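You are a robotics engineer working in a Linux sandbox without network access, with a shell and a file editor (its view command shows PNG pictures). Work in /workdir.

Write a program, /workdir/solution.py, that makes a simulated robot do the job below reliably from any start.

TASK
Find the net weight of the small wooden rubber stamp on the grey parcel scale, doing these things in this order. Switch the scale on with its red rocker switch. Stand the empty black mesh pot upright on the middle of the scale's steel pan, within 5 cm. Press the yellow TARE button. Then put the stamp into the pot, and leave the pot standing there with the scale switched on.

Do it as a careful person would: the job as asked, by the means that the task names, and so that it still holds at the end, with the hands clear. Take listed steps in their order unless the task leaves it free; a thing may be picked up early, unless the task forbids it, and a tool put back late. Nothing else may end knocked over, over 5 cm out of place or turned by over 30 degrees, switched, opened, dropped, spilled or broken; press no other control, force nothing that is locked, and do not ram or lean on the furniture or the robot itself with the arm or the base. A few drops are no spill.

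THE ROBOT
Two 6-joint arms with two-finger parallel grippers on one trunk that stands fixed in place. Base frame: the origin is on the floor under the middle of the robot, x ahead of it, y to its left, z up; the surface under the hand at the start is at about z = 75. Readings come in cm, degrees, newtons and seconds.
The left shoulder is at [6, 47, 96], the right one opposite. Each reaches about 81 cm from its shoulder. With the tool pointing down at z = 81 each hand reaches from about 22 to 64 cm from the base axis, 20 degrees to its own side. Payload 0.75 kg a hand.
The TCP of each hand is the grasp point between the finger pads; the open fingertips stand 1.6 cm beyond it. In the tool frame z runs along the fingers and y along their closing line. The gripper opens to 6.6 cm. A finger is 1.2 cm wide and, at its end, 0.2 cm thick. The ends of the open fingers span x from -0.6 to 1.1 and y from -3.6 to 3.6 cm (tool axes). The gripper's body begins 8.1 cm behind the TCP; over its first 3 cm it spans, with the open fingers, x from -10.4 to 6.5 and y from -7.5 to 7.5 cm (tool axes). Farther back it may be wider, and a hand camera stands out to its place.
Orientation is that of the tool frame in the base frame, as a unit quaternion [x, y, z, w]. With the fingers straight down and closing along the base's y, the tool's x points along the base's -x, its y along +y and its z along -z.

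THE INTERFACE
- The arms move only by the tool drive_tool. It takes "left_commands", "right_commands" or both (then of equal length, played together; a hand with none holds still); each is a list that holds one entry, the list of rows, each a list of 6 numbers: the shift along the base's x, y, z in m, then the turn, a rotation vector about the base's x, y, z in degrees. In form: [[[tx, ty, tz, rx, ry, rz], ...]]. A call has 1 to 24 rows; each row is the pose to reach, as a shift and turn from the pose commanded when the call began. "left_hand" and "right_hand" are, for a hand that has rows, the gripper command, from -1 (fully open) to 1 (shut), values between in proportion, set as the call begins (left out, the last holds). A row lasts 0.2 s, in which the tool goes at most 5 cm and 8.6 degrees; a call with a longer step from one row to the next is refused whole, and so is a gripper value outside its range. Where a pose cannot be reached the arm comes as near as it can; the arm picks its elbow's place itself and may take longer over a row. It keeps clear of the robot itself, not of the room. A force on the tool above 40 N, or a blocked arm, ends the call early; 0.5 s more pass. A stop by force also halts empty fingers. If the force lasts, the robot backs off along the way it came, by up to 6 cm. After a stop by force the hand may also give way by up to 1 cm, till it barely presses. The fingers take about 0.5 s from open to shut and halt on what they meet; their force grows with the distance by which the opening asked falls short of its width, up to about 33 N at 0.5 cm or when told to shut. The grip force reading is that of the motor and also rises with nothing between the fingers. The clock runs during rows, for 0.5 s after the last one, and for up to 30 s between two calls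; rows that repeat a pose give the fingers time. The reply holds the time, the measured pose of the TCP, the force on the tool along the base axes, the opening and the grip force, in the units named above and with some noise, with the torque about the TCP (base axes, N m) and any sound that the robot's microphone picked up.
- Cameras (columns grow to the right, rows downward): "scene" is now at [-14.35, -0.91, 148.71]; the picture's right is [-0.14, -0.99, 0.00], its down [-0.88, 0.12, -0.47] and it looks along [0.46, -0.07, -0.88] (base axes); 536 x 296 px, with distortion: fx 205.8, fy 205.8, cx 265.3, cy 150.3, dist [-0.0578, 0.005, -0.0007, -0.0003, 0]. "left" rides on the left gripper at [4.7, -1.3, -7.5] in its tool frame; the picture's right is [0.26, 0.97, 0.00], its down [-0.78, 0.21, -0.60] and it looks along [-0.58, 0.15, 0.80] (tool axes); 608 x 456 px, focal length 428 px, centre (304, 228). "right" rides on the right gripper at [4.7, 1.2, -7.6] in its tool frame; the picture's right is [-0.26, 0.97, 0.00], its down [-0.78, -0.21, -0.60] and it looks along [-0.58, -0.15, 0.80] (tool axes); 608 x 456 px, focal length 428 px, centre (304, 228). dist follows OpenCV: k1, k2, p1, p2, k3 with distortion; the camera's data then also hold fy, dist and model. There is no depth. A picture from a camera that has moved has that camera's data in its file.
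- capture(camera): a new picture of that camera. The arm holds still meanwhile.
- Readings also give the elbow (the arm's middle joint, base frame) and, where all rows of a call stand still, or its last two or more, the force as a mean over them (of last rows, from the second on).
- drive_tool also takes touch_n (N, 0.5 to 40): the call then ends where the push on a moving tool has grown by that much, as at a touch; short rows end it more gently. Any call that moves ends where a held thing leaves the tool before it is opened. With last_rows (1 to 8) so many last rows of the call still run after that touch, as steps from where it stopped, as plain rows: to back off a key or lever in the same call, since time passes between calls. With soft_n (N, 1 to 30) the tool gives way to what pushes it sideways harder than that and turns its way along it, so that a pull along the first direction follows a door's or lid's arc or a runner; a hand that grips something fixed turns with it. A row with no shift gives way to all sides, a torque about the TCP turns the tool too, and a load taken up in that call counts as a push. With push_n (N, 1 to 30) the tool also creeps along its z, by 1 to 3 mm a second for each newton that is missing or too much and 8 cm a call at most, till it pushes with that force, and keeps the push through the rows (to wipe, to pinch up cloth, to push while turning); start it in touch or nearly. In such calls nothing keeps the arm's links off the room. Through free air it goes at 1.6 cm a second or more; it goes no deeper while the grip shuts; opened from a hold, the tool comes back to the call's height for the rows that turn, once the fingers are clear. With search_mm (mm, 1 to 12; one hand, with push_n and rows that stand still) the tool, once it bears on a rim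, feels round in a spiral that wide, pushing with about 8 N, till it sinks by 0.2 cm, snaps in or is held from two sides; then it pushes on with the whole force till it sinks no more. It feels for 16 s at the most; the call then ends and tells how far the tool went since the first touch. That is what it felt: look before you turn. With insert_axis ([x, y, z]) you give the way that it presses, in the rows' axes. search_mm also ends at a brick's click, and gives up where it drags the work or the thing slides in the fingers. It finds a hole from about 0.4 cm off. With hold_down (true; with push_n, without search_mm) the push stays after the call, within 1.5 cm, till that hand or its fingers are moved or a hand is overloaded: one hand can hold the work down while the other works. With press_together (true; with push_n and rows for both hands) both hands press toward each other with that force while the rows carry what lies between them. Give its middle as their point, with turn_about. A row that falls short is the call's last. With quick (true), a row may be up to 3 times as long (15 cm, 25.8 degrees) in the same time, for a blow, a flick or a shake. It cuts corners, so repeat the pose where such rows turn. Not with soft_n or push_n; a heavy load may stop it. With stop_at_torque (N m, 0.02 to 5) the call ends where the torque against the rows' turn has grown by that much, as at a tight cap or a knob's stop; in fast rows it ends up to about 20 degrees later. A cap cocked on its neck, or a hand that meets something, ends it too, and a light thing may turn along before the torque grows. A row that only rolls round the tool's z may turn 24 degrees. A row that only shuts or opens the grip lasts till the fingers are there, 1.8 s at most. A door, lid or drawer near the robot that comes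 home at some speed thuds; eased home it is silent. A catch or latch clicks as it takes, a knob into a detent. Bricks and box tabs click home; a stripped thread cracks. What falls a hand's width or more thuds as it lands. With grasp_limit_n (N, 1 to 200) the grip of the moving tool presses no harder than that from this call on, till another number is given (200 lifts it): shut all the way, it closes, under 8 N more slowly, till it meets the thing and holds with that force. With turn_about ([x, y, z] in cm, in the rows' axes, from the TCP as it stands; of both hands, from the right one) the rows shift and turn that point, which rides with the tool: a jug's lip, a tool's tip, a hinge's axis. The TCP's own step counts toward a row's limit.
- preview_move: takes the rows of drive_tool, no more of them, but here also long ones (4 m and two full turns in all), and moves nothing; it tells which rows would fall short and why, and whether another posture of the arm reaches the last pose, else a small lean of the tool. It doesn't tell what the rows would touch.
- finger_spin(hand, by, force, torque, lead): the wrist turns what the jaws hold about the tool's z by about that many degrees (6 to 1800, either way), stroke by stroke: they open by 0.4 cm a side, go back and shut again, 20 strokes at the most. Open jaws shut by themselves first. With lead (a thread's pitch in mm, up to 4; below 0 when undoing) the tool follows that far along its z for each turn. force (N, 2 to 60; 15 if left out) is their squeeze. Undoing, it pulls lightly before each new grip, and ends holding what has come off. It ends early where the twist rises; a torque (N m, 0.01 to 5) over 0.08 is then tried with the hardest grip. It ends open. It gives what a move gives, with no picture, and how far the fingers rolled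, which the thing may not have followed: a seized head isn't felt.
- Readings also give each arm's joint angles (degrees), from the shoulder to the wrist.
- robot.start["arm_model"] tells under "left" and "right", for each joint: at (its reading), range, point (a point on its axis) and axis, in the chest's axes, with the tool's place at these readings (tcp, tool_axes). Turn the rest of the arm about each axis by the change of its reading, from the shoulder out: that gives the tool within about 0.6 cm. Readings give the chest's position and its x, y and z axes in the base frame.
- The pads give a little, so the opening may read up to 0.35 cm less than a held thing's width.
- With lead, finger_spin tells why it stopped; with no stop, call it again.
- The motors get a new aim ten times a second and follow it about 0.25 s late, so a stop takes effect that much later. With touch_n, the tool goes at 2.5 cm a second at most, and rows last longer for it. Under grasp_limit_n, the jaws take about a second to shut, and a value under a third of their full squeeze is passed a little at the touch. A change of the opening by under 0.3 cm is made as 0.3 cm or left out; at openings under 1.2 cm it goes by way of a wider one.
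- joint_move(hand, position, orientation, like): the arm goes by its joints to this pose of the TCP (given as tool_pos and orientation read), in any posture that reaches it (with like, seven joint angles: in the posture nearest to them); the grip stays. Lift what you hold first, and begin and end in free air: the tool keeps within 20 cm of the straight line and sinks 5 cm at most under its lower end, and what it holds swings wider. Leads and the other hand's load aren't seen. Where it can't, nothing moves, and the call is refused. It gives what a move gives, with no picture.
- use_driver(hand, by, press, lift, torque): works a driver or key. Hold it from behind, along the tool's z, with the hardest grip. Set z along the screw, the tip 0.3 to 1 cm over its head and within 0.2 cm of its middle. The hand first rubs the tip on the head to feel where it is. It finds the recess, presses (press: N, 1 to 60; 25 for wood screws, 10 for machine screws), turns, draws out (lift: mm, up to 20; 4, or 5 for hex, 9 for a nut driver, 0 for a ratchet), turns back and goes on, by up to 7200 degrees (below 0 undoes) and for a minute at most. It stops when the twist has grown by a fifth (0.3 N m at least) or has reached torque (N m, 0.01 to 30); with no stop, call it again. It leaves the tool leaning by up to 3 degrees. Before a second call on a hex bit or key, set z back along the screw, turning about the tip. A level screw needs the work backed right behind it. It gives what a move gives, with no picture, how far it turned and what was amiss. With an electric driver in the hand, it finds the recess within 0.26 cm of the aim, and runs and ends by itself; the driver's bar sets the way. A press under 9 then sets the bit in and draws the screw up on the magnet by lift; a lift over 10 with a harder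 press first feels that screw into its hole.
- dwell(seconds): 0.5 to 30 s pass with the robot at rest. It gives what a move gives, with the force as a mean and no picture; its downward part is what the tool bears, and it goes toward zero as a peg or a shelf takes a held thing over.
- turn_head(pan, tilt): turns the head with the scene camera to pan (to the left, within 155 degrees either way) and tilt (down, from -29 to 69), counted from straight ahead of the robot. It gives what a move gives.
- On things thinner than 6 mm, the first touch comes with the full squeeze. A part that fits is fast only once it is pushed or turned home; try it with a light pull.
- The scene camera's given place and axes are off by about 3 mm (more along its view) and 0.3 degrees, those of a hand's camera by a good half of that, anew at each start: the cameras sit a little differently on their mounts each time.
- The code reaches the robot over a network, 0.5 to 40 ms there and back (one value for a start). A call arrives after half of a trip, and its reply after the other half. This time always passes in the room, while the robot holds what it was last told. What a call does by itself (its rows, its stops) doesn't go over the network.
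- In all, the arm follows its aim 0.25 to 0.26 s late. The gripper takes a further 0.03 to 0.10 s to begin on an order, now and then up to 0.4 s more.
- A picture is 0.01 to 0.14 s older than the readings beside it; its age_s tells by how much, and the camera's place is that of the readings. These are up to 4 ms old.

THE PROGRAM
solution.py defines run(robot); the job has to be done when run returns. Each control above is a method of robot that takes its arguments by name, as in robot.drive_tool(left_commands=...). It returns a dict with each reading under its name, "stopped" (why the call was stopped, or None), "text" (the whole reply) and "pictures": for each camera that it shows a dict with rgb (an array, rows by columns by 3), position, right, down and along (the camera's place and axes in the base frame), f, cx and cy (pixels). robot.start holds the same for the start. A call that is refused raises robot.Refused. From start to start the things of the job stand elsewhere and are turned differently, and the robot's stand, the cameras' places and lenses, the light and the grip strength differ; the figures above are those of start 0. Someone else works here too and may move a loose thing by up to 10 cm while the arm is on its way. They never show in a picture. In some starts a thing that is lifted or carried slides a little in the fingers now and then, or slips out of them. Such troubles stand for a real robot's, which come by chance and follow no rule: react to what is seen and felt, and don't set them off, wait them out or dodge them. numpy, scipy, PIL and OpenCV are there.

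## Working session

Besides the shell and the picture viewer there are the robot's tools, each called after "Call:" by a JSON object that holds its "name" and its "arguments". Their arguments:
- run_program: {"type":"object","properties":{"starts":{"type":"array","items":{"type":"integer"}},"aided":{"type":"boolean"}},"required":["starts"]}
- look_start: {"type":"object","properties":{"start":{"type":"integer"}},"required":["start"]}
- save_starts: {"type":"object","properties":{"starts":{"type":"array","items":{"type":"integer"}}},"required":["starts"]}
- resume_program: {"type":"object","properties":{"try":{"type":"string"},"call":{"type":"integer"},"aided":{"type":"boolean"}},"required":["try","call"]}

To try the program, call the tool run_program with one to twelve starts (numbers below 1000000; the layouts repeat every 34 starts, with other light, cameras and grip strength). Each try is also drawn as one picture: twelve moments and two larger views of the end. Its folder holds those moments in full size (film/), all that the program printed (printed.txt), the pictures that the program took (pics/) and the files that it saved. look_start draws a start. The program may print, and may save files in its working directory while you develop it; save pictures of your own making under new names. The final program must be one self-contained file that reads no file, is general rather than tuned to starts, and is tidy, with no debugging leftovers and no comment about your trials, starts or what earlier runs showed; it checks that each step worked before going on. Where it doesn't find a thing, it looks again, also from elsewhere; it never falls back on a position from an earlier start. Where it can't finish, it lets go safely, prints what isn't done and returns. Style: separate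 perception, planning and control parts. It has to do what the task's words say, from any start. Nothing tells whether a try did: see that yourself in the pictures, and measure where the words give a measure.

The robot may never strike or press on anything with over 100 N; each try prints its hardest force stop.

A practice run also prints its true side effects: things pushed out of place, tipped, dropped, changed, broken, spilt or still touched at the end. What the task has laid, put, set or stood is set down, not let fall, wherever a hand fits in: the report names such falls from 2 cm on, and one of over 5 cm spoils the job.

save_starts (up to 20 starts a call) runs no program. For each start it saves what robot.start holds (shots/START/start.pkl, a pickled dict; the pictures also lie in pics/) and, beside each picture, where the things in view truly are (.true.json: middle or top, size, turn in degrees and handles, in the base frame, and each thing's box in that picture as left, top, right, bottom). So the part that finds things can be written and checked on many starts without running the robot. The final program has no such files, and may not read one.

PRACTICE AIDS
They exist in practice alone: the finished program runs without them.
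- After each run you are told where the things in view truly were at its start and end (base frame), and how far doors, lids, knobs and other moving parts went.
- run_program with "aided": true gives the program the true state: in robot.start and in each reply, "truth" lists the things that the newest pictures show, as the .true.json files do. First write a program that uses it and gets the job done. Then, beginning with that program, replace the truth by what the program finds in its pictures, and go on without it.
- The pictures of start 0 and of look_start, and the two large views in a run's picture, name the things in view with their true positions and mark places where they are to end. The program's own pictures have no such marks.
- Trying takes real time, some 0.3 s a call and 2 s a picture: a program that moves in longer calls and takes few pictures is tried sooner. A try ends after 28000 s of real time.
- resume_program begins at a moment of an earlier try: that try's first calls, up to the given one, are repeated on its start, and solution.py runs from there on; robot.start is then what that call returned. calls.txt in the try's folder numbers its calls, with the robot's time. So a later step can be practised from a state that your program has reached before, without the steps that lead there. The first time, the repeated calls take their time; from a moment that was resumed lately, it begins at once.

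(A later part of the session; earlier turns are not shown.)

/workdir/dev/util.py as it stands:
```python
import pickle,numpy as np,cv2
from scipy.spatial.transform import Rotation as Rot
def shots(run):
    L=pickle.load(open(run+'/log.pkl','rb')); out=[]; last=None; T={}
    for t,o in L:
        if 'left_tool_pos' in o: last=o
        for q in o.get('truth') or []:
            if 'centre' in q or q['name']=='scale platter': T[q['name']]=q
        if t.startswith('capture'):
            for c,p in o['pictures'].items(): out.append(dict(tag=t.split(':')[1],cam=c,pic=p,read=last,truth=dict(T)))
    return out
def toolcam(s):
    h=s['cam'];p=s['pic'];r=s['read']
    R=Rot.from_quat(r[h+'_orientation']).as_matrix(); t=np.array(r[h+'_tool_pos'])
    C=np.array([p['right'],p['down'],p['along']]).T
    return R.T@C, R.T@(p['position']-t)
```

```bash
cd /workdir && cat src/c_vision.py
```

```text
# ---------------------------------------------------------------------------------------------
# Perception
# ---------------------------------------------------------------------------------------------

class View:
    """A picture, its camera's pose, and the pixels that show the robot or what it holds."""

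    def __init__(self, picture, camera=None, pivot=None):
        self.rgb = np.asarray(picture["rgb"], np.float32)
        self.camera = camera or camera_pose(picture)
        self.pivot = self.camera.p if pivot is None else pivot  # the camera's errors turn about it
        self.focal = np.array([picture["f"], picture.get("fy", picture["f"])])
        self.centre = np.array([picture["cx"], picture["cy"]]) - 0.5
        self.distortion = picture.get("dist")
        self.blocked = np.ones(self.rgb.shape[:2], np.uint8)
        self.blocked[3:-3, 3:-3] = 0
        self._images = {}

    def project(self, points):
        q = self.camera.inverse(points)
        xy = q[..., :2] / np.maximum(q[..., 2:], 0.3)
        if self.distortion is not None:
            k1, k2, p1, p2, k3 = self.distortion
            r2 = np.minimum((xy ** 2).sum(-1, keepdims=True), 3.0)
            skew = 2 * (xy @ (p2, p1))[..., None]
            xy = xy * (1 + r2 * (k1 + r2 * (k2 + r2 * k3)) + skew) + r2 * (p2, p1)
        return xy * self.focal + self.centre

    def pixel_size(self, point):
        return max(self.camera.inverse(point)[2], 1.0) / self.focal[0]

    def block(self, corners, margin):
        """Leave out the pixels of a convex body and so many pixels around it."""
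        hull = cv2.convexHull(np.round(self.project(corners)).astype(np.int32))
        cv2.fillConvexPoly(self.blocked, hull, 1)
        cv2.polylines(self.blocked, [hull], True, 1, 2 * margin + 1)

    def pixels(self, uv):
        """The rows and columns of points, held within the picture."""
        height, width = self.blocked.shape
        return (np.clip(uv[..., 1] + 0.5, 0, height - 1).astype(int),
                np.clip(uv[..., 0] + 0.5, 0, width - 1).astype(int))

    def shows(self, uv):
        return self.blocked[self.pixels(uv)] == 0

    def image(self, channel, blur):
        if (channel, blur) not in self._images:
            mixed = np.dstack([self.rgb, np.ptp(self.rgb, axis=2)]) @ np.float32(CHANNELS[channel])
            self._images[channel, blur] = cv2.GaussianBlur(mixed, (0, 0), blur)
        return self._images[channel, blur]

    def slopes(self, channel, blur):
        """Where a channel falls: vectors of length near 1 at clear edges, and near 0 elsewhere."""
        rows, columns = np.gradient(self.image(channel, blur))
        fall = -np.dstack([columns, rows]) * (2.5 * blur)
        fall /= np.linalg.norm(fall, axis=2, keepdims=True) + 15.0
        return fall * (self.blocked == 0)[..., None]


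def camera_pose(picture):
    axes = np.array([picture["right"], picture["down"], picture["along"]], float).T
    return Pose(np.array(picture["position"], float), Rotation.from_matrix(axes).as_matrix())


def sample(image, uv):
    return cv2.remap(image, uv.astype(np.float32), None, cv2.INTER_LINEAR, borderMode=cv2.BORDER_REPLICATE)


def outline(view, shape, pose, spacing):
    """Per part, points on its silhouette (in the thing's frame) and their outward picture normals."""
    hulls = []
    for part in shape:
        uv = view.project(pose(part.corners)).astype(np.float32)
        order = cv2.convexHull(uv, returnPoints=False)[:, 0]
        hulls.append((part, part.corners[order], uv[order], pose(part.corners)[:, 2].mean()))
    for part, corners, uv, height in hulls:
        if part.channel is None or len(corners) < 3:
            continue
        ends = np.concatenate([[0.0], np.cumsum(np.linalg.norm(np.roll(uv, -1, 0) - uv, axis=1))])
        count = int(np.clip(ends[-1] / spacing, 20, 300))
        along = (np.arange(count) + 0.5) * ends[-1] / count
        side = np.clip(np.searchsorted(ends, along) - 1, 0, len(corners) - 1)
        share = (along - ends[side]) / (ends[side + 1] - ends[side] + 1e-9)
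        step = (np.roll(corners, -1, 0) - corners)[side]
        points = corners[side] + share[:, None] * step
        at = view.project(pose(points))
        tangents = unit(view.project(pose(points + 0.05 * unit(step))) - at)
        normals = tangents[:, ::-1] * (1.0, -1.0)
        seen = np.ones(count, bool)
        for other, _, hull, other_height in hulls:
            if other.solid and other_height > height + 0.2:
                seen &= [cv2.pointPolygonTest(hull, (float(u), float(v)), True) < -1 for u, v in at]
        yield part, points[seen], normals[seen]


def nearest_edges(view, channel, uv, normals, span):
    """How far along each normal the channel falls most sharply, and by how much it falls there."""
    blur = 0.8 if span <= 5 else 1.5
    offsets = np.arange(-span - 2, span + 2.1, 0.5)
    lines = uv[:, None] + offsets[:, None] * normals[:, None]
    tangents = (normals[:, ::-1] * (1.0, -1.0))[:, None]
    profile = sum(sample(view.image(channel, blur), lines + k * tangents) for k in (-1.5, 0.0, 1.5)) / 3
    fall = (profile[:, :-4] - profile[:, 4:]) * 1.5 * blur * view.shows(lines)[:, 2:-2]
    offsets = offsets[2:-2]
    peaks = (fall[:, 1:-1] >= fall[:, :-2]) & (fall[:, 1:-1] > fall[:, 2:])
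    best = 1 + np.argmax(fall[:, 1:-1] * peaks * np.exp(-0.7 * (offsets[1:-1] / span) ** 2), axis=1)
    before, top, after = (fall[np.arange(len(uv)), best + k] for k in (-1, 0, 1))
    between = np.clip(0.5 * (before - after) / np.minimum(before - 2 * top + after, -1e-6), -0.5, 0.5)
    return offsets[best] + 0.5 * between, top * peaks[np.arange(len(uv)), best - 1]


@dataclass(frozen=True)
class Doubt:
    """How far a guessed pose may be off: across, up, in its yaw, and by a turn about the view's pivot."""
    across: float
    up: float
    yaw: float
    aim: float = 0.0


@dataclass(frozen=True)
class Fit:
    pose: Pose
    support: dict  # per part, the share of its visible outline that lies on an edge
    visible: dict  # per part, the share of its outline that is in view
    score: float  # the mean support of the parts, each counted as far as it is in view


def fit_shape(view, shape, guess, doubt, spans=(12, 8, 4, 2.5, 2.5), spacing=5.0):
    """Move a shape from a guessed pose till its outline lies on the picture's edges."""
    sigma = np.array([doubt.across, doubt.across, doubt.up, doubt.yaw] + 3 * [doubt.aim])

    def pose_at(x):
        x = x * sigma
        return guess.turned(x[3] * UP).shifted(x[:3]).turned(x[4:], view.pivot)

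    def edges(pose, span):
        for part, points, normals in outline(view, shape, pose, spacing):
            uv = view.project(pose(points))
            shown = view.shows(uv)
            offsets, falls = np.zeros((2, 0))
            if shown.any():
                offsets, falls = nearest_edges(view, part.channel, uv[shown], normals[shown], span)
            yield part, points[shown], normals[shown], uv[shown], offsets, falls, shown.sum() / max(len(uv), 1)

    x = np.zeros(7)
    for span in spans:
        found = [(points, normals, (uv * normals).sum(1) + offsets, part.weight * np.clip(falls / 20 - 0.2, 0, 1))
                 for part, points, normals, uv, offsets, falls, _ in edges(pose_at(x), span)]
        points, normals, targets, weights = (np.concatenate(column) for column in zip(*found))

        def misses(x):
            return (view.project(pose_at(x)(points)) * normals).sum(1) - targets

        slopes = np.array([(misses(x + 0.01 * e) - misses(x)) / 0.01 for e in np.eye(7)])
        for tolerance in (span, span / 2, span / 4, span / 4):
            miss = misses(x)
            w = 0.3 * weights / (1 + (miss / max(tolerance, 0.8)) ** 2) ** 2 / max(1.0, span / 3) ** 2
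            x = x - np.linalg.solve((slopes * w) @ slopes.T + np.eye(7), (slopes * w) @ miss + x)

    support, visible, counts = {}, {}, {}
    for part, _, _, _, offsets, falls, share in edges(pose_at(x), 3):
        support[part.name] = np.sum((abs(offsets) < 1.5) & (falls > 8)) / max(len(falls), 1)
        visible[part.name] = share
        counts[part.name] = part.weight * min(1.0, 2.5 * share)
    score = sum(support[name] * counts[name] for name in counts) / max(sum(counts.values()), 1.2)
    return Fit(pose_at(x), support, visible, score)


def focus(shape):
    """The middle of a shape's main parts."""
    return np.mean([part.corners.mean(0) for part in shape if part.weight == 1.0] or [np.zeros(3)], axis=0)


def likely_poses(view, shape, guesses, radius, blur, count):
    """Slide each guess over a level square; return the poses whose outlines best follow the picture's slopes."""
    step = 1.3 * blur * view.pixel_size(guesses[0](focus(shape)))
    ticks = np.arange(-radius, radius + 1e-6, step)
    shifts = box(ticks, ticks, (0.0,))
    slopes = {part.channel: view.slopes(part.channel, blur) for part in shape if part.channel}
    scores = np.zeros((len(guesses), len(shifts)))
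    for score, guess in zip(scores, guesses):
        for part, points, normals in outline(view, shape, guess, 10.0 * blur):
            if len(points):
                uv = view.project(guess(points) + shifts[:, None])
                score += part.weight * (slopes[part.channel][view.pixels(uv)] * normals).sum(2).mean(1)
    best, which = scores.max(0), scores.argmax(0)
    poses = []
    for _ in range(count):
        k = best.argmax()
        poses.append(guesses[which[k]].shifted(shifts[k]))
        best[np.linalg.norm(shifts - shifts[k], axis=1) < 4 * step] = -np.inf
    return poses


def best_fit(view, shape, guesses, doubt, **options):
    return max((fit_shape(view, shape, guess, doubt, **options) for guess in guesses), key=lambda fit: fit.score)


def find_close(view, shape, guess, radius, yaws=(0,)):
    """A thing in a hand camera's picture, within a radius of a guess that the hand's sag may have tilted."""
    middle = guess(focus(shape))
    leans = [np.zeros(3)] + [turn(UP * a) @ (4.0, 0, 0) for a in range(0, 360, 72)]
    guesses = [guess.turned(UP * yaw, middle).turned(lean, middle).shifted(UP * height)
               for yaw in yaws for lean in (leans if len(yaws) == 1 else leans[:1]) for height in (0, -1.2, 1.2)]
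    starts = [guess] + likely_poses(view, shape, guesses, radius, 2.5, 3)
    return best_fit(view, shape, starts, Doubt(1.5, 1.5, 8.0, 3.5))


def find_mount(picture, mount, opening):
    """A hand camera's pose in the tool frame, trued by where the fingers show in its picture."""
    view = View(picture, mount)
    view.blocked[int(0.72 * len(view.blocked)):] = 1
    fingers = [Part(str(side), finger(side, opening), "dark", solid=False) for side in (-1, 1)]
    fit = fit_shape(view, fingers, Pose(np.zeros(3), np.eye(3)), Doubt(0.2, 0.2, 0.2), (20, 14, 8, 4, 2.5), 4.0)
    return fit.pose.inverse @ mount if fit.score > 0.7 else mount


def contrast(view, part, pose):
    """How much a flat part of the panel stands out from the panel at its two ends."""
    middle, image = part.corners.mean(0), view.image(part.channel, 0.6)
    inside = middle + 0.4 * (part.corners - middle)
    beside = middle + box((-1, 1), (0,), (0,)) * (np.ptp(part.corners[:, 0]) / 2 + 1.0)
    return sample(image, view.project(pose(inside))[None]).mean() - sample(image, view.project(pose(beside))[None]).mean()


def find_scale(view, middle, radius):
    """The scale in a picture of the scene camera, or None."""
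    guesses = [Pose(middle, turn(UP * yaw)) for yaw in range(0, 180, 4)]
    for start in likely_poses(view, [PAN], guesses, radius, 1.5, 3):
        fit = fit_shape(view, [PAN], start, Doubt(2.0, 0.3, 4.0), (5, 3, 2), 3.0)
        ways = fit.pose, fit.pose.turned(180 * UP)
        marks = [np.sum(np.clip([contrast(view, part, pose) for part in PANEL], -20, 40)) for pose in ways]
        if fit.support["pan"] > 0.7 and max(marks) > 55 and np.ptp(marks) > 25:
            return ways[int(np.argmax(marks))]
    return None


def find_far(view, shape, guesses, radius):
    """A small thing in a picture of the scene camera: the fits within a radius of some guesses, best first."""
    starts = likely_poses(view, shape, guesses, radius, 0.8, 3)
    fits = [fit_shape(view, shape, start, Doubt(0.7, 0.1, 15.0), (2, 2), 1.5) for start in starts]
    return sorted(fits, key=lambda fit: -fit.score)


def find_held(view, shape, tool, held):
    """A thing in the fingers, which may have turned about their closing line or slid down."""
    doubt = Doubt(0.3, 0.3, 3.0, 4.0)
    fit = fit_shape(view, shape, tool @ held, doubt)
    if min(fit.support.values()) > 0.6:
        return fit
    guesses = [(tool @ held).turned(angle * tool.R[:, 1], tool(FINGERTIP / 2)).shifted(-drop * UP)
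               for angle in (0, -9, 9, -18, 18) for drop in (0.0, 0.8)]
    return best_fit(view, shape, guesses, doubt)


def wood_in_pot(view, pot):
    """The share of the pot's floor, as far as it shows through the mouth, that is covered with wood; or None."""
    inside = view.blocked == 0
    for height in (POT_FLOOR, POT_HEIGHT):
        disc = np.zeros_like(view.blocked)
        ring = view.project(pot(lathe((POT_INSIDE, height))))
        cv2.fillConvexPoly(disc, cv2.convexHull(np.round(ring).astype(np.int32)), 1)
        inside &= disc > 0
    if inside.sum() * view.pixel_size(pot.p) ** 2 < 20:
        return None
    warmth = view.image("wood", 1.5) / (view.image("light", 1.5) + 15)
    return np.mean(warmth[inside] > np.percentile(warmth[inside], 25) + 0.15)


def display_image(view, scale):
    """The display seen square on, 20 pixels a cm; and the share of it that is in view."""
    (left, low, z), (right, high, _) = DISPLAY.min(0), DISPLAY.max(0)
    x, y = np.meshgrid(np.arange(left + 0.2, right - 0.2, 0.05), np.arange(high - 0.15, low + 0.15, -0.05))
    uv = view.project(scale(np.dstack([x, y, np.full_like(x, z)])))
    return sample(view.image("light", 0.5), uv), view.shows(uv).mean()


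def glyph_image(glyph):
    image = np.zeros((4 * 59, 4 * 32), np.uint8)
    stroke = np.array([point.split(",") for point in GLYPHS[glyph].split()], np.int32)
    cv2.polylines(image, [4 * stroke], False, 255, 29)
    return cv2.GaussianBlur(np.float32(image[::4, ::4]), (0, 0), 1.3)


def read_digits(image):
    """The number on the display, as text; "" if the display is blank, None if it can't be made out."""
    image = cv2.GaussianBlur(image, (0, 0), 1.0)
    depth = cv2.morphologyEx(image, cv2.MORPH_BLACKHAT, cv2.getStructuringElement(cv2.MORPH_ELLIPSE, (15, 15)))
    ink = depth / (cv2.blur(cv2.dilate(depth, np.ones((5, 21), np.uint8)), (9, 3)) + 6.0)
    ink = cv2.copyMakeBorder(ink, 3, 3, 3, 3, cv2.BORDER_CONSTANT, value=0)

    def match(glyph, left):
        left = int(round(left))
        return cv2.matchTemplate(ink[:, left:left + 38], glyph_image(glyph), cv2.TM_CCOEFF_NORMED).max()

    lefts = {count: (image.shape[1] - (count + 1.6) * DIGIT_WIDTH) / 2 for count in (1, 2, 3, 4)}
    unit_match, count = max((match("g", left + (count + 0.5) * DIGIT_WIDTH), count) for count, left in lefts.items())
    if unit_match < 0.55:
        return "" if np.percentile(depth[5:-5, 40:-40], 90) < 6 and image.mean() < 235 else None
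    text = ""
    for place in range(count):
        matches = sorted((match(digit, lefts[count] + place * DIGIT_WIDTH), digit) for digit in "0123456789")
        if matches[-1][0] < max(0.6, matches[-2][0] + 0.02):
            return None
        text += matches[-1][1]
    return text


def read_display(view, scale):
    image, shown = display_image(view, scale)
    return read_digits(image) if shown > 0.93 else None
```

```bash
cd /workdir && cat src/d_plan.py
```

```text
# ---------------------------------------------------------------------------------------------
# Planning
# ---------------------------------------------------------------------------------------------

BENCH_HEIGHT = 75.0
EASY_STRETCH, FULL_STRETCH = 0.978, 0.993  # shares of the arm's length from shoulder to wrist
STIFF_ELBOW = 45.0  # with the elbow straighter than this, the joints' friction can read as a large force
TRAVEL_HEIGHT = 22.0  # of the empty tool over the bench
CARRY_HEIGHT = 2.5  # of a carried thing's foot over the pan
POT_GRIP_DEPTH = 1.2  # of the TCP under the rim
KNOB_GRIP = np.array([0.3, 0.0, 0.9])  # the knob's widest place in the tool frame
GRIPPER_BODY = np.vstack([box(np.linspace(-10.4, 6.5, 6), np.linspace(-7.5, 7.5, 5), (-8.1, -11.1)),
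                          box((-4, 0, 4), (-4, 0, 4), (-5.5, -15.0, -20.0))])


class Kinematics:
    """An arm of waist, shoulder, elbow and a three-axis wrist, measured from the robot's own model."""

    def __init__(self, model, chest):
        points = chest(model["point"])
        self.shoulder = points[1]
        self.upper_arm = np.linalg.norm(points[3] - points[1])
        self.forearm = np.linalg.norm(points[5] - points[3])
        self.hand = np.linalg.norm(chest(model["tcp"]) - points[5])

    def forearm_frame(self, waist, shoulder, elbow):
        """The wrist's place, with z along the forearm and y along the elbow's axis."""
        upper, lower = (turn(UP * waist) @ turn((0, pitch, 0)) for pitch in (shoulder, shoulder + elbow))
        return Pose(self.shoulder + self.upper_arm * upper[:, 2] + self.forearm * lower[:, 2], lower)

    def pose(self, joints):
        wrist = Rotation.from_euler("ZYZ", joints[3:], degrees=True).as_matrix()
        return self.forearm_frame(*joints[:3]) @ Pose(self.hand * wrist[:, 2], wrist)

    def stretch(self, pose):
        """The share of the arm's length that a tool pose asks for."""
        return np.linalg.norm(pose((0, 0, -self.hand)) - self.shoulder) / (self.upper_arm + self.forearm)

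    def joints(self, pose):
        """The joint angles for a tool pose, elbow up. A roll of 0 has the camera toward the shoulder."""
        span = pose((0, 0, -self.hand)) - self.shoulder
        a, b, c = self.upper_arm, self.forearm, np.linalg.norm(span)
        elbow = np.degrees(np.arccos(np.clip((c * c - a * a - b * b) / (2 * a * b), -1, 1)))
        lift = np.degrees(np.arccos(np.clip((a * a + c * c - b * b) / (2 * a * c), -1, 1)))
        arm = heading(span), angle_between(span, UP) - lift, elbow
        w = self.forearm_frame(*arm).R.T @ pose.R
        return np.array([*arm, heading(w[:, 2]), angle_between(w[:, 2], UP), heading((-w[2, 0], w[2, 1]))])

    def bearing(self, point):
        return heading(point - self.shoulder)

    def strain(self, pose):
        """0 for a pose well within the joints' ranges, and growing as it nears and passes their ends."""
        _, shoulder, elbow, twist, pitch, roll = self.joints(pose)
        excess = (200 * (self.stretch(pose) - EASY_STRETCH), (STIFF_ELBOW + 5 - elbow) / 100, shoulder - 78,
                  elbow - 150, abs(twist) - 100, 14 - pitch, pitch - 118, abs(roll) - 164)
        return float(np.maximum(excess, 0).sum())

    def leaned_into_reach(self, pose, pivot):
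        """The pose, leaned about a pivot by as little as brings the wrist within reach."""
        for _ in range(25):
            if self.stretch(pose) <= FULL_STRETCH:
                break
            pose = pose.turned(turn(UP * self.bearing(pose.p)) @ (0, -1.0, 0), pivot)
        return pose

    def raised(self, pose, height):
        """The pose at that height or above, drawn in toward the shoulder as far as its reach needs."""
        pose = pose.shifted(UP * max(height - pose.p[2], 0.0))
        inward = unit(flat(self.shoulder - pose.p))
        for _ in range(80):
            if self.stretch(pose) <= FULL_STRETCH:
                break
            pose = pose.shifted(0.25 * inward)
        return pose

    def path(self, start, goal, step):
        """Poses from start to goal on an arc round the waist, the tool rolling the way its joint allows."""
        def coordinates(pose):
            bearing = self.bearing(pose.p)
            local = Pose(self.shoulder, turn(UP * bearing)).inverse @ pose
            lean = turn_onto(-UP, local.R[:, 2])
            level = (turn(lean) @ tool_axes(0, 0, 0)).T @ local.R
            roll = self.joints(pose)[5]
            return np.array([bearing, *local.p, *lean, roll + wrapped(heading(level[:, 0]) - roll)])

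        def pose_at(c):
            return Pose(self.shoulder, turn(UP * c[0])) @ Pose(c[1:4], turn(c[4:7]) @ tool_axes(0, 0, c[7]))

        a, b = coordinates(start), coordinates(goal)
        turning = abs(b[0] - a[0]) + np.linalg.norm((b - a)[4:])
        count = int(max(1, np.ceil(np.linalg.norm(goal.p - start.p) / step), np.ceil(turning / min(7.5, 5 * step))))
        return [start] + [pose_at(a + (b - a) * (k + 1) / count) for k in range(count)]

    def step(self, start, goal):
        """The poses for one step of a path.

        Near full stretch, shoulder and elbow don't turn against each other at once, since their frictions
        would add up to a force stop: the one that lifts the tool goes first."""
        a, b = self.joints(start)[:3], self.joints(goal)[:3]
        if min(a[2], b[2]) > STIFF_ELBOW or (b[1] - a[1]) * (b[2] - a[2]) >= 0:
            return [goal]
        corner = np.array([a[0], *np.minimum(a, b)[1:]])
        return [Pose(self.forearm_frame(*joints).p + self.hand * axes[:, 2], axes)
                for axes, first, last in ((start.R, a, corner), (goal.R, corner, b))
                for joints in np.linspace(first, last, 2 + int(abs(last - first)[1:].max() / 4))[1:]]


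def tool_axes(bearing, tilt, roll):
    """Fingers down, leaning toward a bearing. The camera is under the fingers at roll 0, over them at 180."""
    return turn(UP * bearing) @ turn((0, 180 - tilt, 0)) @ turn(UP * roll)


def gap_to_box(points, pose, corners):
    local = pose.inverse(points)
    outside = np.maximum(corners.min(0) - local, local - corners.max(0))
    return (np.linalg.norm(np.maximum(outside, 0), axis=1) + np.minimum(outside.max(1), 0)).min()


class World(dict):
    """The poses of the things, as far as they are known."""

    def crowding(self, tool, ignore=None):
        """By how much the gripper's body lacks a safe distance from the bench and the things."""
        points = tool(GRIPPER_BODY)
        gaps = [gap_to_box(points, pose, thing.bounds) for thing, pose in self.items() if thing is not ignore]
        return max(0.0, 2.5 - min([points[:, 2].min() - BENCH_HEIGHT - 2.0, *gaps]))

    def is_over_pan(self, point):
        return SCALE in self and (abs(self[SCALE].inverse(point)) <= PAN.corners.max(0) + 99 * UP).all()

    def ground(self, point):
        """The point of the pan or the bench that lies under a point."""
        return flat(point) + UP * (self[SCALE].p[2] if self.is_over_pan(point) else BENCH_HEIGHT)

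    @property
    def pot_offset(self):
        """How far the pot stands from the middle of the pan."""
        return np.linalg.norm(self[POT].p - self[SCALE].p) + 99 * (self[POT].lean > 10) if POT in self else np.inf


def cheapest(options):
    return min(options, key=lambda option: option[0])[1:]


def view_cost(axes):
    """A price for how far the hand camera's line of sight past the fingertips is from the vertical."""
    return (angle_between(axes @ (-0.45, 0.0, 0.89), -UP) / 25) ** 2


def fingertip(axes):
    """The point of the shut fingertips, in the tool frame, that touches a level surface first."""
    return FINGERTIP + (0.4 * np.clip(-axes[2, 0] / 0.15, -1, 1), 0.0, 0.0)


def pressing_pose(point, axes):
    return Pose(point - axes @ fingertip(axes), axes)


def plan_press(arms, world, point):
    """The arm and the tool's axes for looking at a point of the panel and pressing it."""
    def options():
        for side, arm in arms.items():
            for tilt, roll in product(range(5, 50, 4), range(-160, 161, 20)):
                axes = tool_axes(arm.bearing(point), tilt, roll)
                contact = pressing_pose(point, axes)
                look = contact.shifted(UP * SCALE.looks[0])
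                across = abs(axes[:, 0] @ world[SCALE].R[:, 0])
                cost = (tilt / 20) ** 2 + view_cost(axes) + 0.5 * across + 3 * (arm.strain(contact) + arm.strain(look))
                yield cost + 5 * (world.crowding(contact) + world.crowding(look)), side, axes
    return cheapest(options())


def plan_look(arms, world, point, near, distance, avoid=()):
    """An arm and a tool pose that show a point between the open fingers, from no line of sight in avoid."""
    clear_of_pot = POT in world and np.linalg.norm(flat(point - world[POT].p)) > POT_RADIUS

    def options():
        for side, arm in arms.items():
            for tilt, roll in product(range(-10, 50, 6), range(-160, 161, 20)):
                axes = tool_axes(arm.bearing(point), tilt, roll)
                sight = axes @ unit(np.array([-0.45, 0.0, 0.89]))
                tool = Pose(point - (distance - 9.0) * sight, axes)
                cost = view_cost(axes) + 3 * arm.strain(tool) + 5 * world.crowding(tool)
                cost += np.linalg.norm(turn_vector(axes @ near[side].R.T)) / 120
                cost += np.linalg.norm(tool.p - near[side].p) / 25
                if clear_of_pot:
                    line = np.linspace(point, tool((4.7, 0, -7.5)), 15)
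                    fingers = tool(box((0,), (-5, 0, 5), (1.6, -3.0)))
                    gap = gap_to_box(np.vstack([line, fingers]), world[POT], POT.bounds)
                    cost += 3 * max(0.0, 3.0 - gap)
                yield cost + sum(4 * (angle_between(sight, line) < 14) for line in avoid), side, tool, sight
    return cheapest(options())


def plan_spot(arms, scale, pot_side, stamp_side):
    """Where to stand the pot: the middle of the pan, or a little nearer where the arms' reach is short."""
    def options():
        for shift in box(np.arange(-3, 3.1, 0.5), np.arange(-3, 3.1, 0.5), (0,)):
            if np.linalg.norm(shift) <= 3.0:
                spot = scale.p + shift
                far = [np.linalg.norm(flat(spot - arms[side].shoulder)) for side in (stamp_side, pot_side)]
                yield max(far[0] - 58, 0) ** 2 + 0.4 * max(far[1] - 62, 0) ** 2 + 1.2 * shift @ shift, spot
    return cheapest(options())[0]


def wall_grip(pot, axes, wall):
    """The tool's pose with the pot's wall between the fingers; wall is the sign of tool y toward that wall."""
    outward = wall * unit(flat(axes[:, 1]))
    point = pot((0, 0, POT_HEIGHT - POT_GRIP_DEPTH)) + (POT_RADIUS - 0.1) * outward
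    return Pose(point - axes @ (FINGERTIP[0], 0, 0), axes)


def knob_grip(stamp, axes):
    return Pose(stamp((0, 0, KNOB_HEIGHT)) - axes @ KNOB_GRIP, axes)


def plan_transfer(arm, world, thing, grips, above):
    """A grip that suits both where a thing stands and the place above its goal.

    Each of the grips is a function of the thing's pose and the tool's axes; the result is one of the pose."""
    stands = world[thing]

    def cost_at(pose, grip, tilt, swing, heights):
        tool = grip(pose, tool_axes(arm.bearing(pose.p) + swing, tilt, 180))
        strain = sum(arm.strain(tool.shifted(UP * height)) for height in heights)
        return 3 * strain + 5 * world.crowding(tool, thing) + abs(swing) / 200

    def options():
        for grip, tilt, sign in product(grips, range(12, 50, 3), (-1, 1)):
            swings = [sign * swing for swing in range(12, 130, 6)]
            pick, swing = min((cost_at(stands, grip, tilt, s, (0, thing.looks[0])), s) for s in swings)
            place = min(cost_at(Pose(above, np.eye(3)), grip, tilt, s, (0,)) for s in swings[:8])
            axes = tool_axes(arm.bearing(stands.p) + swing, tilt, 180)
            yield pick + place + tilt / (10 if thing is STAMP else 20), partial(grip, axes=axes)
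    return cheapest(options())[0]


def plan_hold(arm, held, point, roll_sign):
    """The tool's pose that has a held thing upright with its foot at a point, turned as suits the arm."""
    def options():
        for yaw in range(0, 360, 4):
            tool = Pose(point, turn(UP * yaw)) @ held.inverse
            roll = arm.joints(tool)[5]
            yield 3 * arm.strain(tool) + abs(roll - 155 * roll_sign) / 50 + 50 * (roll * roll_sign < 0), tool
    return cheapest(options())[0]


def room_in_pot(pot, points):
    """The least distance from the pot's wall of those points that are under its rim."""
    local = pot.inverse(points)
    under = local[local[:, 2] < POT_HEIGHT + 0.1]
    return POT_INSIDE - np.linalg.norm(under[:, :2], axis=1).max(initial=0.0)


def plan_lowering(arm, pot, entry, held, opening):
    """The tool's lowest pose with the stamp in the pot and room for the fingers to open.

    Leaning the stamp puts the slanting fingers nearer to the middle of the pot's mouth."""
    wedges = [finger(side, opening + 0.3) for side in (-1, 1)]
    edges = np.vstack([np.linspace(wedge[:4], wedge[4:], 23).reshape(-1, 3) for wedge in wedges])
    block = held(box((-3, 3), (-1.4, 1.4), (0.0, 2.0)))
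    forward = unit(flat(entry.R[:, 0]))

    def options():
        for lean, shift, gap in product(range(0, 15, 2), np.arange(-0.4, 0.61, 0.1), np.arange(0.0, 2.6, 0.1)):
            tool = entry.turned(lean * np.cross(UP, forward))
            corners = tool(block)
            tool = tool.shifted(flat(pot.p - corners.mean(0)) + shift * forward
                                + UP * (pot.p[2] + POT_FLOOR + gap - corners[:, 2].min()))
            fall = tool(block).mean(0)[2] - 1.0 - pot.p[2] - POT_FLOOR
            lack = max(0, -room_in_pot(pot, tool(edges))) + max(0, 0.25 - room_in_pot(pot, tool(block)))
            yield fall + lean / 40 + 8 * lack + 200 * max(0, arm.stretch(tool) - FULL_STRETCH + 0.004), tool, gap
    return cheapest(options())
```

```bash
cd /workdir && cat src/e_hand.py dev/hook.py dev/lib.py
```

```text
# ---------------------------------------------------------------------------------------------
# Control
# ---------------------------------------------------------------------------------------------

FULL_OPENING = 6.6
JOINT_PLAY = np.array([0.18, 0.85, 0.32, 0.1, 0.25, 0.15])  # how far each joint's friction holds it behind its aim


class Setback(Exception):
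    """An attempt at a step has failed; the step may be tried again."""


@dataclass
class Load:
    """A thing in a hand."""
    thing: Thing
    held: Pose  # in the tool frame
    origin: np.ndarray  # where it was picked up


class Body:
    """The robot, its latest readings and its scene camera."""

    def __init__(self, robot):
        self.robot = robot
        self.readings = robot.start
        self.chest = Pose(np.array(robot.start["chest position"]), np.array(robot.start["chest axes"]).T)
        self.sounds = []
        self.hands = {side: Hand(self, side) for side in ("left", "right")}
        self.arms = {side: hand.arm for side, hand in self.hands.items()}

    def call(self, control, **arguments):
        try:
            self.readings = getattr(self.robot, control)(**arguments)
        except self.robot.Refused as refusal:
            raise Setback(f"the robot refused a move ({refusal})")
        self.sounds += [line for line in self.readings["text"].splitlines() if line.startswith("heard")]
        return self.readings

    def picture(self, camera):
        return self.robot.capture(camera=camera)["pictures"][camera]

    def nearest_side(self, point):
        return min(self.arms, key=lambda side: np.linalg.norm(point - self.arms[side].shoulder))

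    def take_turn(self, side):
        """The hand of that side, with the other one out of its way."""
        self.hands["left" if side == "right" else "right"].park()
        return self.hands[side]

    def park(self):
        for hand in sorted(self.hands.values(), key=lambda hand: hand.tool.p[2]):
            hand.park()

    def scene(self, pan, tilt):
        """A new view of the scene camera, with the grippers left out."""
        if not np.allclose(self.readings["head pan, tilt"], (pan, tilt), atol=1.0):
            self.call("turn_head", pan=pan, tilt=tilt)
        view = View(self.picture("scene"))
        for hand in self.hands.values():
            view.block(hand.tool(box((-10, 6.5), (-7.5, 7.5), (-8, -13))), 1)
            for side in (-1, 1):
                view.block(hand.tool(np.vstack([finger(side, hand.opening), finger_root(side, hand.opening)])), 2)
        return view


class Hand:
    """One arm with its gripper and camera.

    The joints' readings miss some degrees of sag. Each look at a thing whose upright is known updates
    a correction for that, and all poses given to or by this class are the corrected ones."""

    def __init__(self, body, side):
        self.body, self.side = body, side
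        self.arm = Kinematics(body.robot.start["arm_model"][side], body.chest)
        picture = body.robot.start["pictures"][side]
        self.stated_mount = self.reading.inverse @ camera_pose(picture)
        self.mount = find_mount(picture, self.stated_mount, self.opening)
        self.correction = np.eye(3)
        self.play = np.zeros(6)
        self.load = None

    def _read(self, name):
        return np.array(self.body.readings[f"{self.side}_{name}"])

    @property
    def reading(self):
        return Pose(self._read("tool_pos"), Rotation.from_quat(self._read("orientation")).as_matrix())

    @property
    def tool(self):
        return Pose(self.reading.p, self.correction @ self.reading.R)

    @property
    def opening(self):
        return float(self._read("opening"))

    @property
    def force(self):
        return self._read("wrist_force")

    @property
    def roll_sign(self):
        return np.sign(self.arm.joints(self.reading)[5])

    def view(self):
        picture = self.body.picture(self.side)
        reading = camera_pose(picture) @ self.stated_mount.inverse
        tool = Pose(reading.p, self.correction @ reading.R)
        view = View(picture, tool @ self.mount, tool.p)
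        for side in (-1, 1):
            view.block(tool(finger(side, self.opening)), 6)
            view.block(tool(finger_root(side, self.opening)), 10)
        return view

    def straighten(self, view, seen, expected):
        """Take the tilt between a thing as seen and as it must stand for the hand's own; return the thing's pose."""
        fix = turn_onto(seen.R @ expected.R[2], UP)
        self.correction = turn(fix) @ self.correction
        return seen.turned(fix, view.pivot)

    def _drive(self, rows, **options):
        return self.body.call("drive_tool", **{f"{self.side}_commands": [rows]}, **options)

    def _follow(self, path):
        """Drive along poses as they should read, each joint led by the play that its friction asks for."""
        joints, play = self.arm.joints(path[0]), self.play
        offset = self.arm.joints(self.reading) - joints
        aims = [self.arm.pose(joints + play)]
        for pose in (pose for start, goal in zip(path, path[1:]) for pose in self.arm.step(start, goal)):
            change = wrapped(self.arm.joints(pose) - joints)
            joints = joints + change
            play = np.clip(play + 12 * JOINT_PLAY * change, -JOINT_PLAY, JOINT_PLAY)
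            if joints[2] < STIFF_ELBOW and play[1] * play[2] < 0:
                play[1 + np.argmin(abs(change[1:3]))] = 0.0
            start, aim = aims[-1], self.arm.pose(joints + play)
            shift, rotation = aim.p - start.p, turn_vector(aim.R @ start.R.T)
            count = int(max(np.linalg.norm(shift) / 4.5, np.linalg.norm(rotation) / 8.3)) + 1
            aims += [start.turned(rotation * k / count).shifted(shift * k / count) for k in range(1, count + 1)]
        aims += [aims[-1]] * 2
        for first in range(0, len(aims) - 1, 24):
            start = aims[first]
            rows = [[*((aim.p - start.p) / 100), *turn_vector(aim.R @ start.R.T)] for aim in aims[first + 1:first + 25]]
            reply = self._drive([[float(value) for value in row] for row in rows])
            if reply["stopped"]:
                self.play = np.zeros(6)
                return reply["stopped"]
            if "out of reach" in reply["text"]:
                break
        self.play = np.clip(play + wrapped(joints + offset - self.arm.joints(self.reading)), -JOINT_PLAY, JOINT_PLAY)
        return None

    def _target(self, goal, pivot=None):
        target = Pose(goal.p, self.correction.T @ goal.R)
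        return self.arm.leaned_into_reach(target, goal.p if pivot is None else pivot)

    def move(self, goal, within=0.5, step=2.5, pivot=None):
        """Go to a pose, and correct till the tool is within that distance of it."""
        target = self._target(goal, pivot)
        for attempt in range(6):
            miss = np.linalg.norm((target.p - self.reading.p) * (1.0, 1.0, 0.6))
            if miss < within and np.linalg.norm(turn_vector(target.R @ self.reading.R.T)) < 0.6 + 3 * within:
                return
            stopped = self._follow(self.arm.path(self.reading, target, step))
            if stopped:
                raise Setback(f"the {self.side} arm was stopped ({stopped})")
        if np.linalg.norm(target.p - self.reading.p) > within + 0.8:
            raise Setback(f"the {self.side} arm can't get to its place")

    def rise(self, height):
        if self.tool.p[2] < height - 1.0:
            lifted = self.arm.raised(self.reading, height)
            self.move(Pose(lifted.p, self.correction @ lifted.R), 1.5)

    def travel(self, goal, within=0.5):
        """Go to a pose by way of a height that is clear of all things."""
        height = BENCH_HEIGHT + TRAVEL_HEIGHT
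        if np.linalg.norm(flat(goal.p - self.tool.p)) > 4 or np.linalg.norm(turn_vector(goal.R @ self.tool.R.T)) > 20:
            self.rise(height)
            self.move(self.arm.raised(goal, height), 2.0, 3.5)
        self.move(goal, within)

    def park(self):
        """Stand clear of the things and of the scene camera's view."""
        place = self.arm.shoulder + (23.0, -0.06 * self.arm.shoulder[1], 9.0)
        if np.linalg.norm(place - self.tool.p) > 4:
            self.rise(BENCH_HEIGHT + TRAVEL_HEIGHT)
            roll = np.clip(self.arm.joints(self.reading)[5], -150, 150)
            self.move(Pose(place, tool_axes(self.arm.bearing(place), 0, roll)), 3.0, 3.5)

    def grip(self, opening):
        """Open the fingers that wide; 0 shuts them."""
        command = float(np.clip(1 - 2 * opening / FULL_OPENING, -1, 1))
        self._drive([[0.0] * 6] * 3, **{f"{self.side}_hand": command})

    def feel_down(self, goal, give, click=False, pivot=None):
        """Step down toward a pose. True once the tool lags its aim by give, or at a click; False if it gets there."""
        target = self._target(goal, pivot)
        line = self.arm.path(self.reading, target, 0.25)
        line += [line[-1].shifted(-0.25 * k * UP) for k in range(1, int(4 * give) + 4)]
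        self.body.sounds.clear()
        lag = 0.0
        for start, aim in zip(line, line[1:]):
            height = self.reading.p[2]
            if self._follow([start, aim]) or click and any("click" in sound for sound in self.body.sounds):
                return True
            lag = max(0.0, lag + (self.reading.p[2] - height) - (aim.p[2] - start.p[2]) - 0.03)
            if lag > give or self.force[2] > 32:
                return True
            if self.reading.p[2] < target.p[2]:
                break
        return False




# ---- dev hook ----
import pickle as _pk, traceback as _tb, os as _os, time as _time
np.set_printoptions(precision=2,suppress=True,linewidth=200)
_LOG=[]; _N=[0]; _ROB=[None]; _TR=open('trace.txt','w')
def _t(*a): print(*a,file=_TR,flush=True)
_print=print
def print(*a,**k):
    _print(*a,**k)
    if 'file' not in k: _print('PRINT',*a,file=_TR,flush=True)
class _Rob:
    def __init__(s,r): s._r=r; s.start=r.start; s.Refused=r.Refused; s.n=0; s.truth={}
    def __getattr__(s,name):
        f=getattr(s._r,name)
        def g(**k):
            o=f(**k); s.n+=1
            oo=dict(o)
            if 'pictures' in oo: oo['pictures']={c:{a:b for a,b in p.items() if a!='rgb'} for c,p in oo['pictures'].items()}
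            _LOG.append((name,k,oo))
            for q in o.get('truth') or []:
                if 'centre' in q or q['name']=='scale platter': s.truth[q['name']]=q
            if name=='drive_tool':
                h='left' if 'left_commands' in k else 'right'; rows=k[h+'_commands'][0]
                ex=[l for l in o['text'].split('\n') if not l.startswith(('left_','right_','chest','head pan','time','left joints','right joints'))]
                _t(' #%d t=%.1f %s n=%d d=%s'%(s.n,o['time'],h[0],len(rows),np.array(rows[-1][:3])*100),'g=%.2f'%k[h+'_hand'] if h+'_hand' in k else '','->',o[h+'_tool_pos'],'F',o[h+'_wrist_force'],'op',o[h+'_opening'],o[h+'_grasp_force'],'e%.0f'%(o[h+'_joint angles'][3]-11.3),o['stopped'] or '',*ex)
            return o
        return g
def _overlay(view,shape,fit,tag):
    _N[0]+=1; name='fit%03d_%s'%(_N[0],shape[-1].name)
    im=np.clip(view.rgb,0,255).astype(np.uint8).copy(); im[view.blocked>0]=im[view.blocked>0]//2+np.uint8([40,0,0])
    for part,P,Nn in outline(view,shape,fit.pose,6):
        for u in view.project(fit.pose(P)):
            if abs(u).max()<5000: cv2.circle(im,tuple(int(round(a)) for a in u),1 if im.shape[0]>400 else 0,(255,0,255),-1)
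    cv2.putText(im,'%s %s %.2f'%(name,tag,fit.score),(3,im.shape[0]-6),0,.5,(255,255,0),1)
    cv2.imwrite(name+'.jpg',im[...,::-1],[1,85])
    tr=_ROB[0].truth.get({'foot':'pen pot','knob':'rubber stamp','display':'scale platter'}.get(shape[-1].name))
    _t(name,tag,'#%d'%_ROB[0].n,'score %.2f'%fit.score,' '.join('%s %.2f/%.2f'%(k,fit.support[k],fit.visible[k]) for k in fit.support),'p',fit.pose.p,'lean %.1f'%fit.pose.lean,('true %s tilt %s'%(tr.get('centre',tr.get('top')),tr.get('tilt')) if tr else ''))
    return name
_depth=[0]
def _wrap(fn,pick=lambda r:r):
    def g(view,shape,*a,**k):
        _depth[0]+=1
        try: r=fn(view,shape,*a,**k)
        finally: _depth[0]-=1
        if _depth[0]==0 and shape[-1].name in('foot','knob','display') and pick(r) is not None:
            name=_overlay(view,shape,pick(r),fn.__name__)
            pl=lambda x: ('Pose',x.p,x.R) if isinstance(x,Pose) else ('Doubt',x.across,x.up,x.yaw,x.aim) if isinstance(x,Doubt) else [pl(y) for y in x] if isinstance(x,list) else x
            _pk.dump(dict(fn=fn.__name__,rgb=view.rgb.astype(np.uint8),blocked=np.packbits(view.blocked),cam=pl(view.camera),pivot=view.pivot,focal=view.focal,centre=view.centre,dist=view.distortion,shape=shape[-1].name,args=[pl(x) for x in a],result=pl(pick(r).pose),score=pick(r).score),open(name+'.pkl','wb'))
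        return r
    return g
fit_shape=_wrap(fit_shape); find_close=_wrap(find_close); find_far=_wrap(find_far,lambda r:r[0] if r else None)
for _n in ('find_held','find_lying'):
    if _n in globals(): globals()[_n]=_wrap(globals()[_n])
def _quiet(fn):
    def g(*a,**k):
        _depth[0]+=1
        try: return fn(*a,**k)
        finally: _depth[0]-=1
    return g
find_scale=_quiet(find_scale)
_rd=read_display
def read_display(view,scale):
    r=_rd(view,scale); im,sh=display_image(view,scale); np.save('lcd%03d.npy'%_N[0],im); _t('LCD',repr(r),'shown %.2f'%sh); return r
_st=Hand.straighten
def _straighten(self,*a,**k):
    r=_st(self,*a,**k); _t('   -> p',r.p,'correction',turn_vector(self.correction),'tilt %.0f'%(180-self.tool.lean),'q',np.round(self.arm.joints(self.reading))); return r
Hand.straighten=_straighten
_si=Setback.__init__
def _sinit(self,*a):
    _t('SETBACK',*a); _si(self,*a)
Setback.__init__=_sinit
_wp=wood_in_pot
def wood_in_pot(*a):
    r=_wp(*a); _t('WOOD',r); return r
_pl=plan_lowering
def plan_lowering(arm,pot,entry,held,op):
    low,gap=_pl(arm,pot,entry,held,op); _t('LOWERING gap %.1f lean %.0f tilt %.0f->%.0f z %.2f'%(gap,(low@held).lean,180-entry.lean,180-low.lean,low.p[2])); return low,gap
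_cl=Scout.check_load
def _check(self,hand):
    h=hand.load.held; _cl(self,hand); n=hand.load.held; _t('   HELD',n.p,'moved',n.p-h.p,'turned',turn_vector(n.R@h.R.T))
Scout.check_load=_check
_lo=Scout.locate
def _locate(self,*things):
    _depth[0]+=1
    try: _lo(self,*things)
    finally: _depth[0]-=1
    for th in things:
        tr=_ROB[0].truth.get({'pot':'pen pot','stamp':'rubber stamp','scale':'scale platter'}[th.name]) or {}
        _t('LOCATED',th.name,self.world[th].p,'lean %.0f yaw %.0f'%(self.world[th].lean,heading(self.world[th].R[:,0])),'true',tr.get('centre',tr.get('top')),tr.get('tilt'),tr.get('yaw'))
Scout.locate=_locate
_sf=Scout._scene_fits
def _fits(self,thing,view,last):
    for f in _sf(self,thing,view,last):
        if thing is not SCALE: _t('   scene',thing.name,'%.2f'%f.score,f.pose.p)
        yield f
Scout._scene_fits=_fits
_run=run
def run(robot):
    _ROB[0]=_Rob(robot); t0=_time.process_time()
    try: _run(_ROB[0])
    except Exception:
        print(_tb.format_exc()[-900:])
    finally:
        _t('cpu %.0f'%(_time.process_time()-t0))
        _pk.dump(_LOG,open('calls.pkl','wb'))
import sys,os; sys.path.insert(0,'/workdir/dev')
from util import *
import glob as _g
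exec(compile(''.join(open(f).read() for f in sorted(_g.glob('/workdir/src/*.py'))),'src','exec'))
np.set_printoptions(precision=2,suppress=True,linewidth=200)
def toolpose(s):
    h=s['cam'];r=s['read']; return Pose(np.array(r[h+'_tool_pos']),Rot.from_quat(r[h+'_orientation']).as_matrix())
def hview(s,mask=True):
    T=toolpose(s); v=View(s['pic'],pivot=T.p); op=s['read'][s['cam']+'_opening']
    if mask:
        for sg in(-1,1): v.block(T(finger(sg,op)),12); v.block(T(finger_root(sg,op)),12)
    return v
def truepose(T,name):
    if name=='scale': t=T['scale platter']; return Pose(np.array(t['top']),turn(UP*t['yaw']))
    t=T['pen pot' if name=='pot' else 'rubber stamp']; return Pose(np.array(t['centre'][:2]+[t['foot_top_z'][0]]),turn(UP*t['yaw']))
def draw(v,shape,pose,im=None,col=(255,0,255),k=1):
    if im is None:
        im=v.rgb.astype(np.uint8).copy(); im[v.blocked>0]=im[v.blocked>0]//2+np.uint8([50,0,0])
        if k!=1: im=cv2.resize(im,None,fx=k,fy=k,interpolation=cv2.INTER_CUBIC)
    for part,P,N in outline(v,shape,pose,5):
        for u,n in zip(v.project(pose(P)),N):
            u=(u+.5)*k-.5
            if abs(u).max()<5000: cv2.circle(im,tuple(np.round(u).astype(int)),1,col,-1)
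    return im
def save(ims,out='m0.png',cols=4,scale=1.):
    h=max(i.shape[0] for i in ims);w=max(i.shape[1] for i in ims); cols=min(cols,len(ims))
    W=np.zeros((h*((len(ims)+cols-1)//cols),w*cols,3),np.uint8)
    for k,i in enumerate(ims): W[(k//cols)*h:(k//cols)*h+i.shape[0],(k%cols)*w:(k%cols)*w+i.shape[1]]=i
    cv2.imwrite('/workdir/'+out,cv2.resize(W,None,fx=scale,fy=scale,interpolation=cv2.INTER_AREA)[...,::-1])
def startshots(s):
    import json
    d=pickle.load(open(f'/workdir/shots/{s}/start.pkl','rb')); T={}
    for c in ['scene','left','right']:
        for t in json.load(open(f'/workdir/shots/{s}/pics/000_{c}.true.json'))['things']:
            if 'centre' in t or t['name']=='scale platter': T[t['name']]=t
    return {c:dict(cam=c,pic=d['pictures'][c],read=d,truth=T,tag='start') for c in d['pictures']}
def loadfit(f):
    d=pickle.load(open(f,'rb'))
    un=lambda x: Pose(x[1],x[2]) if isinstance(x,tuple) and x and isinstance(x[0],str) and x[0]=='Pose' else Doubt(*x[1:]) if isinstance(x,tuple) and x and isinstance(x[0],str) and x[0]=='Doubt' else [un(y) for y in x] if isinstance(x,list) else x
    v=View(dict(rgb=d['rgb'],f=d['focal'][0],fy=d['focal'][1],cx=d['centre'][0]+.5,cy=d['centre'][1]+.5,dist=d['dist']),un(d['cam']),d['pivot'])
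    v.blocked=np.unpackbits(d['blocked'])[:v.blocked.size].reshape(v.blocked.shape).copy()
    d['args']=[un(a) for a in d['args']]; d['result']=un(d['result']); d['view']=v
    return d
```

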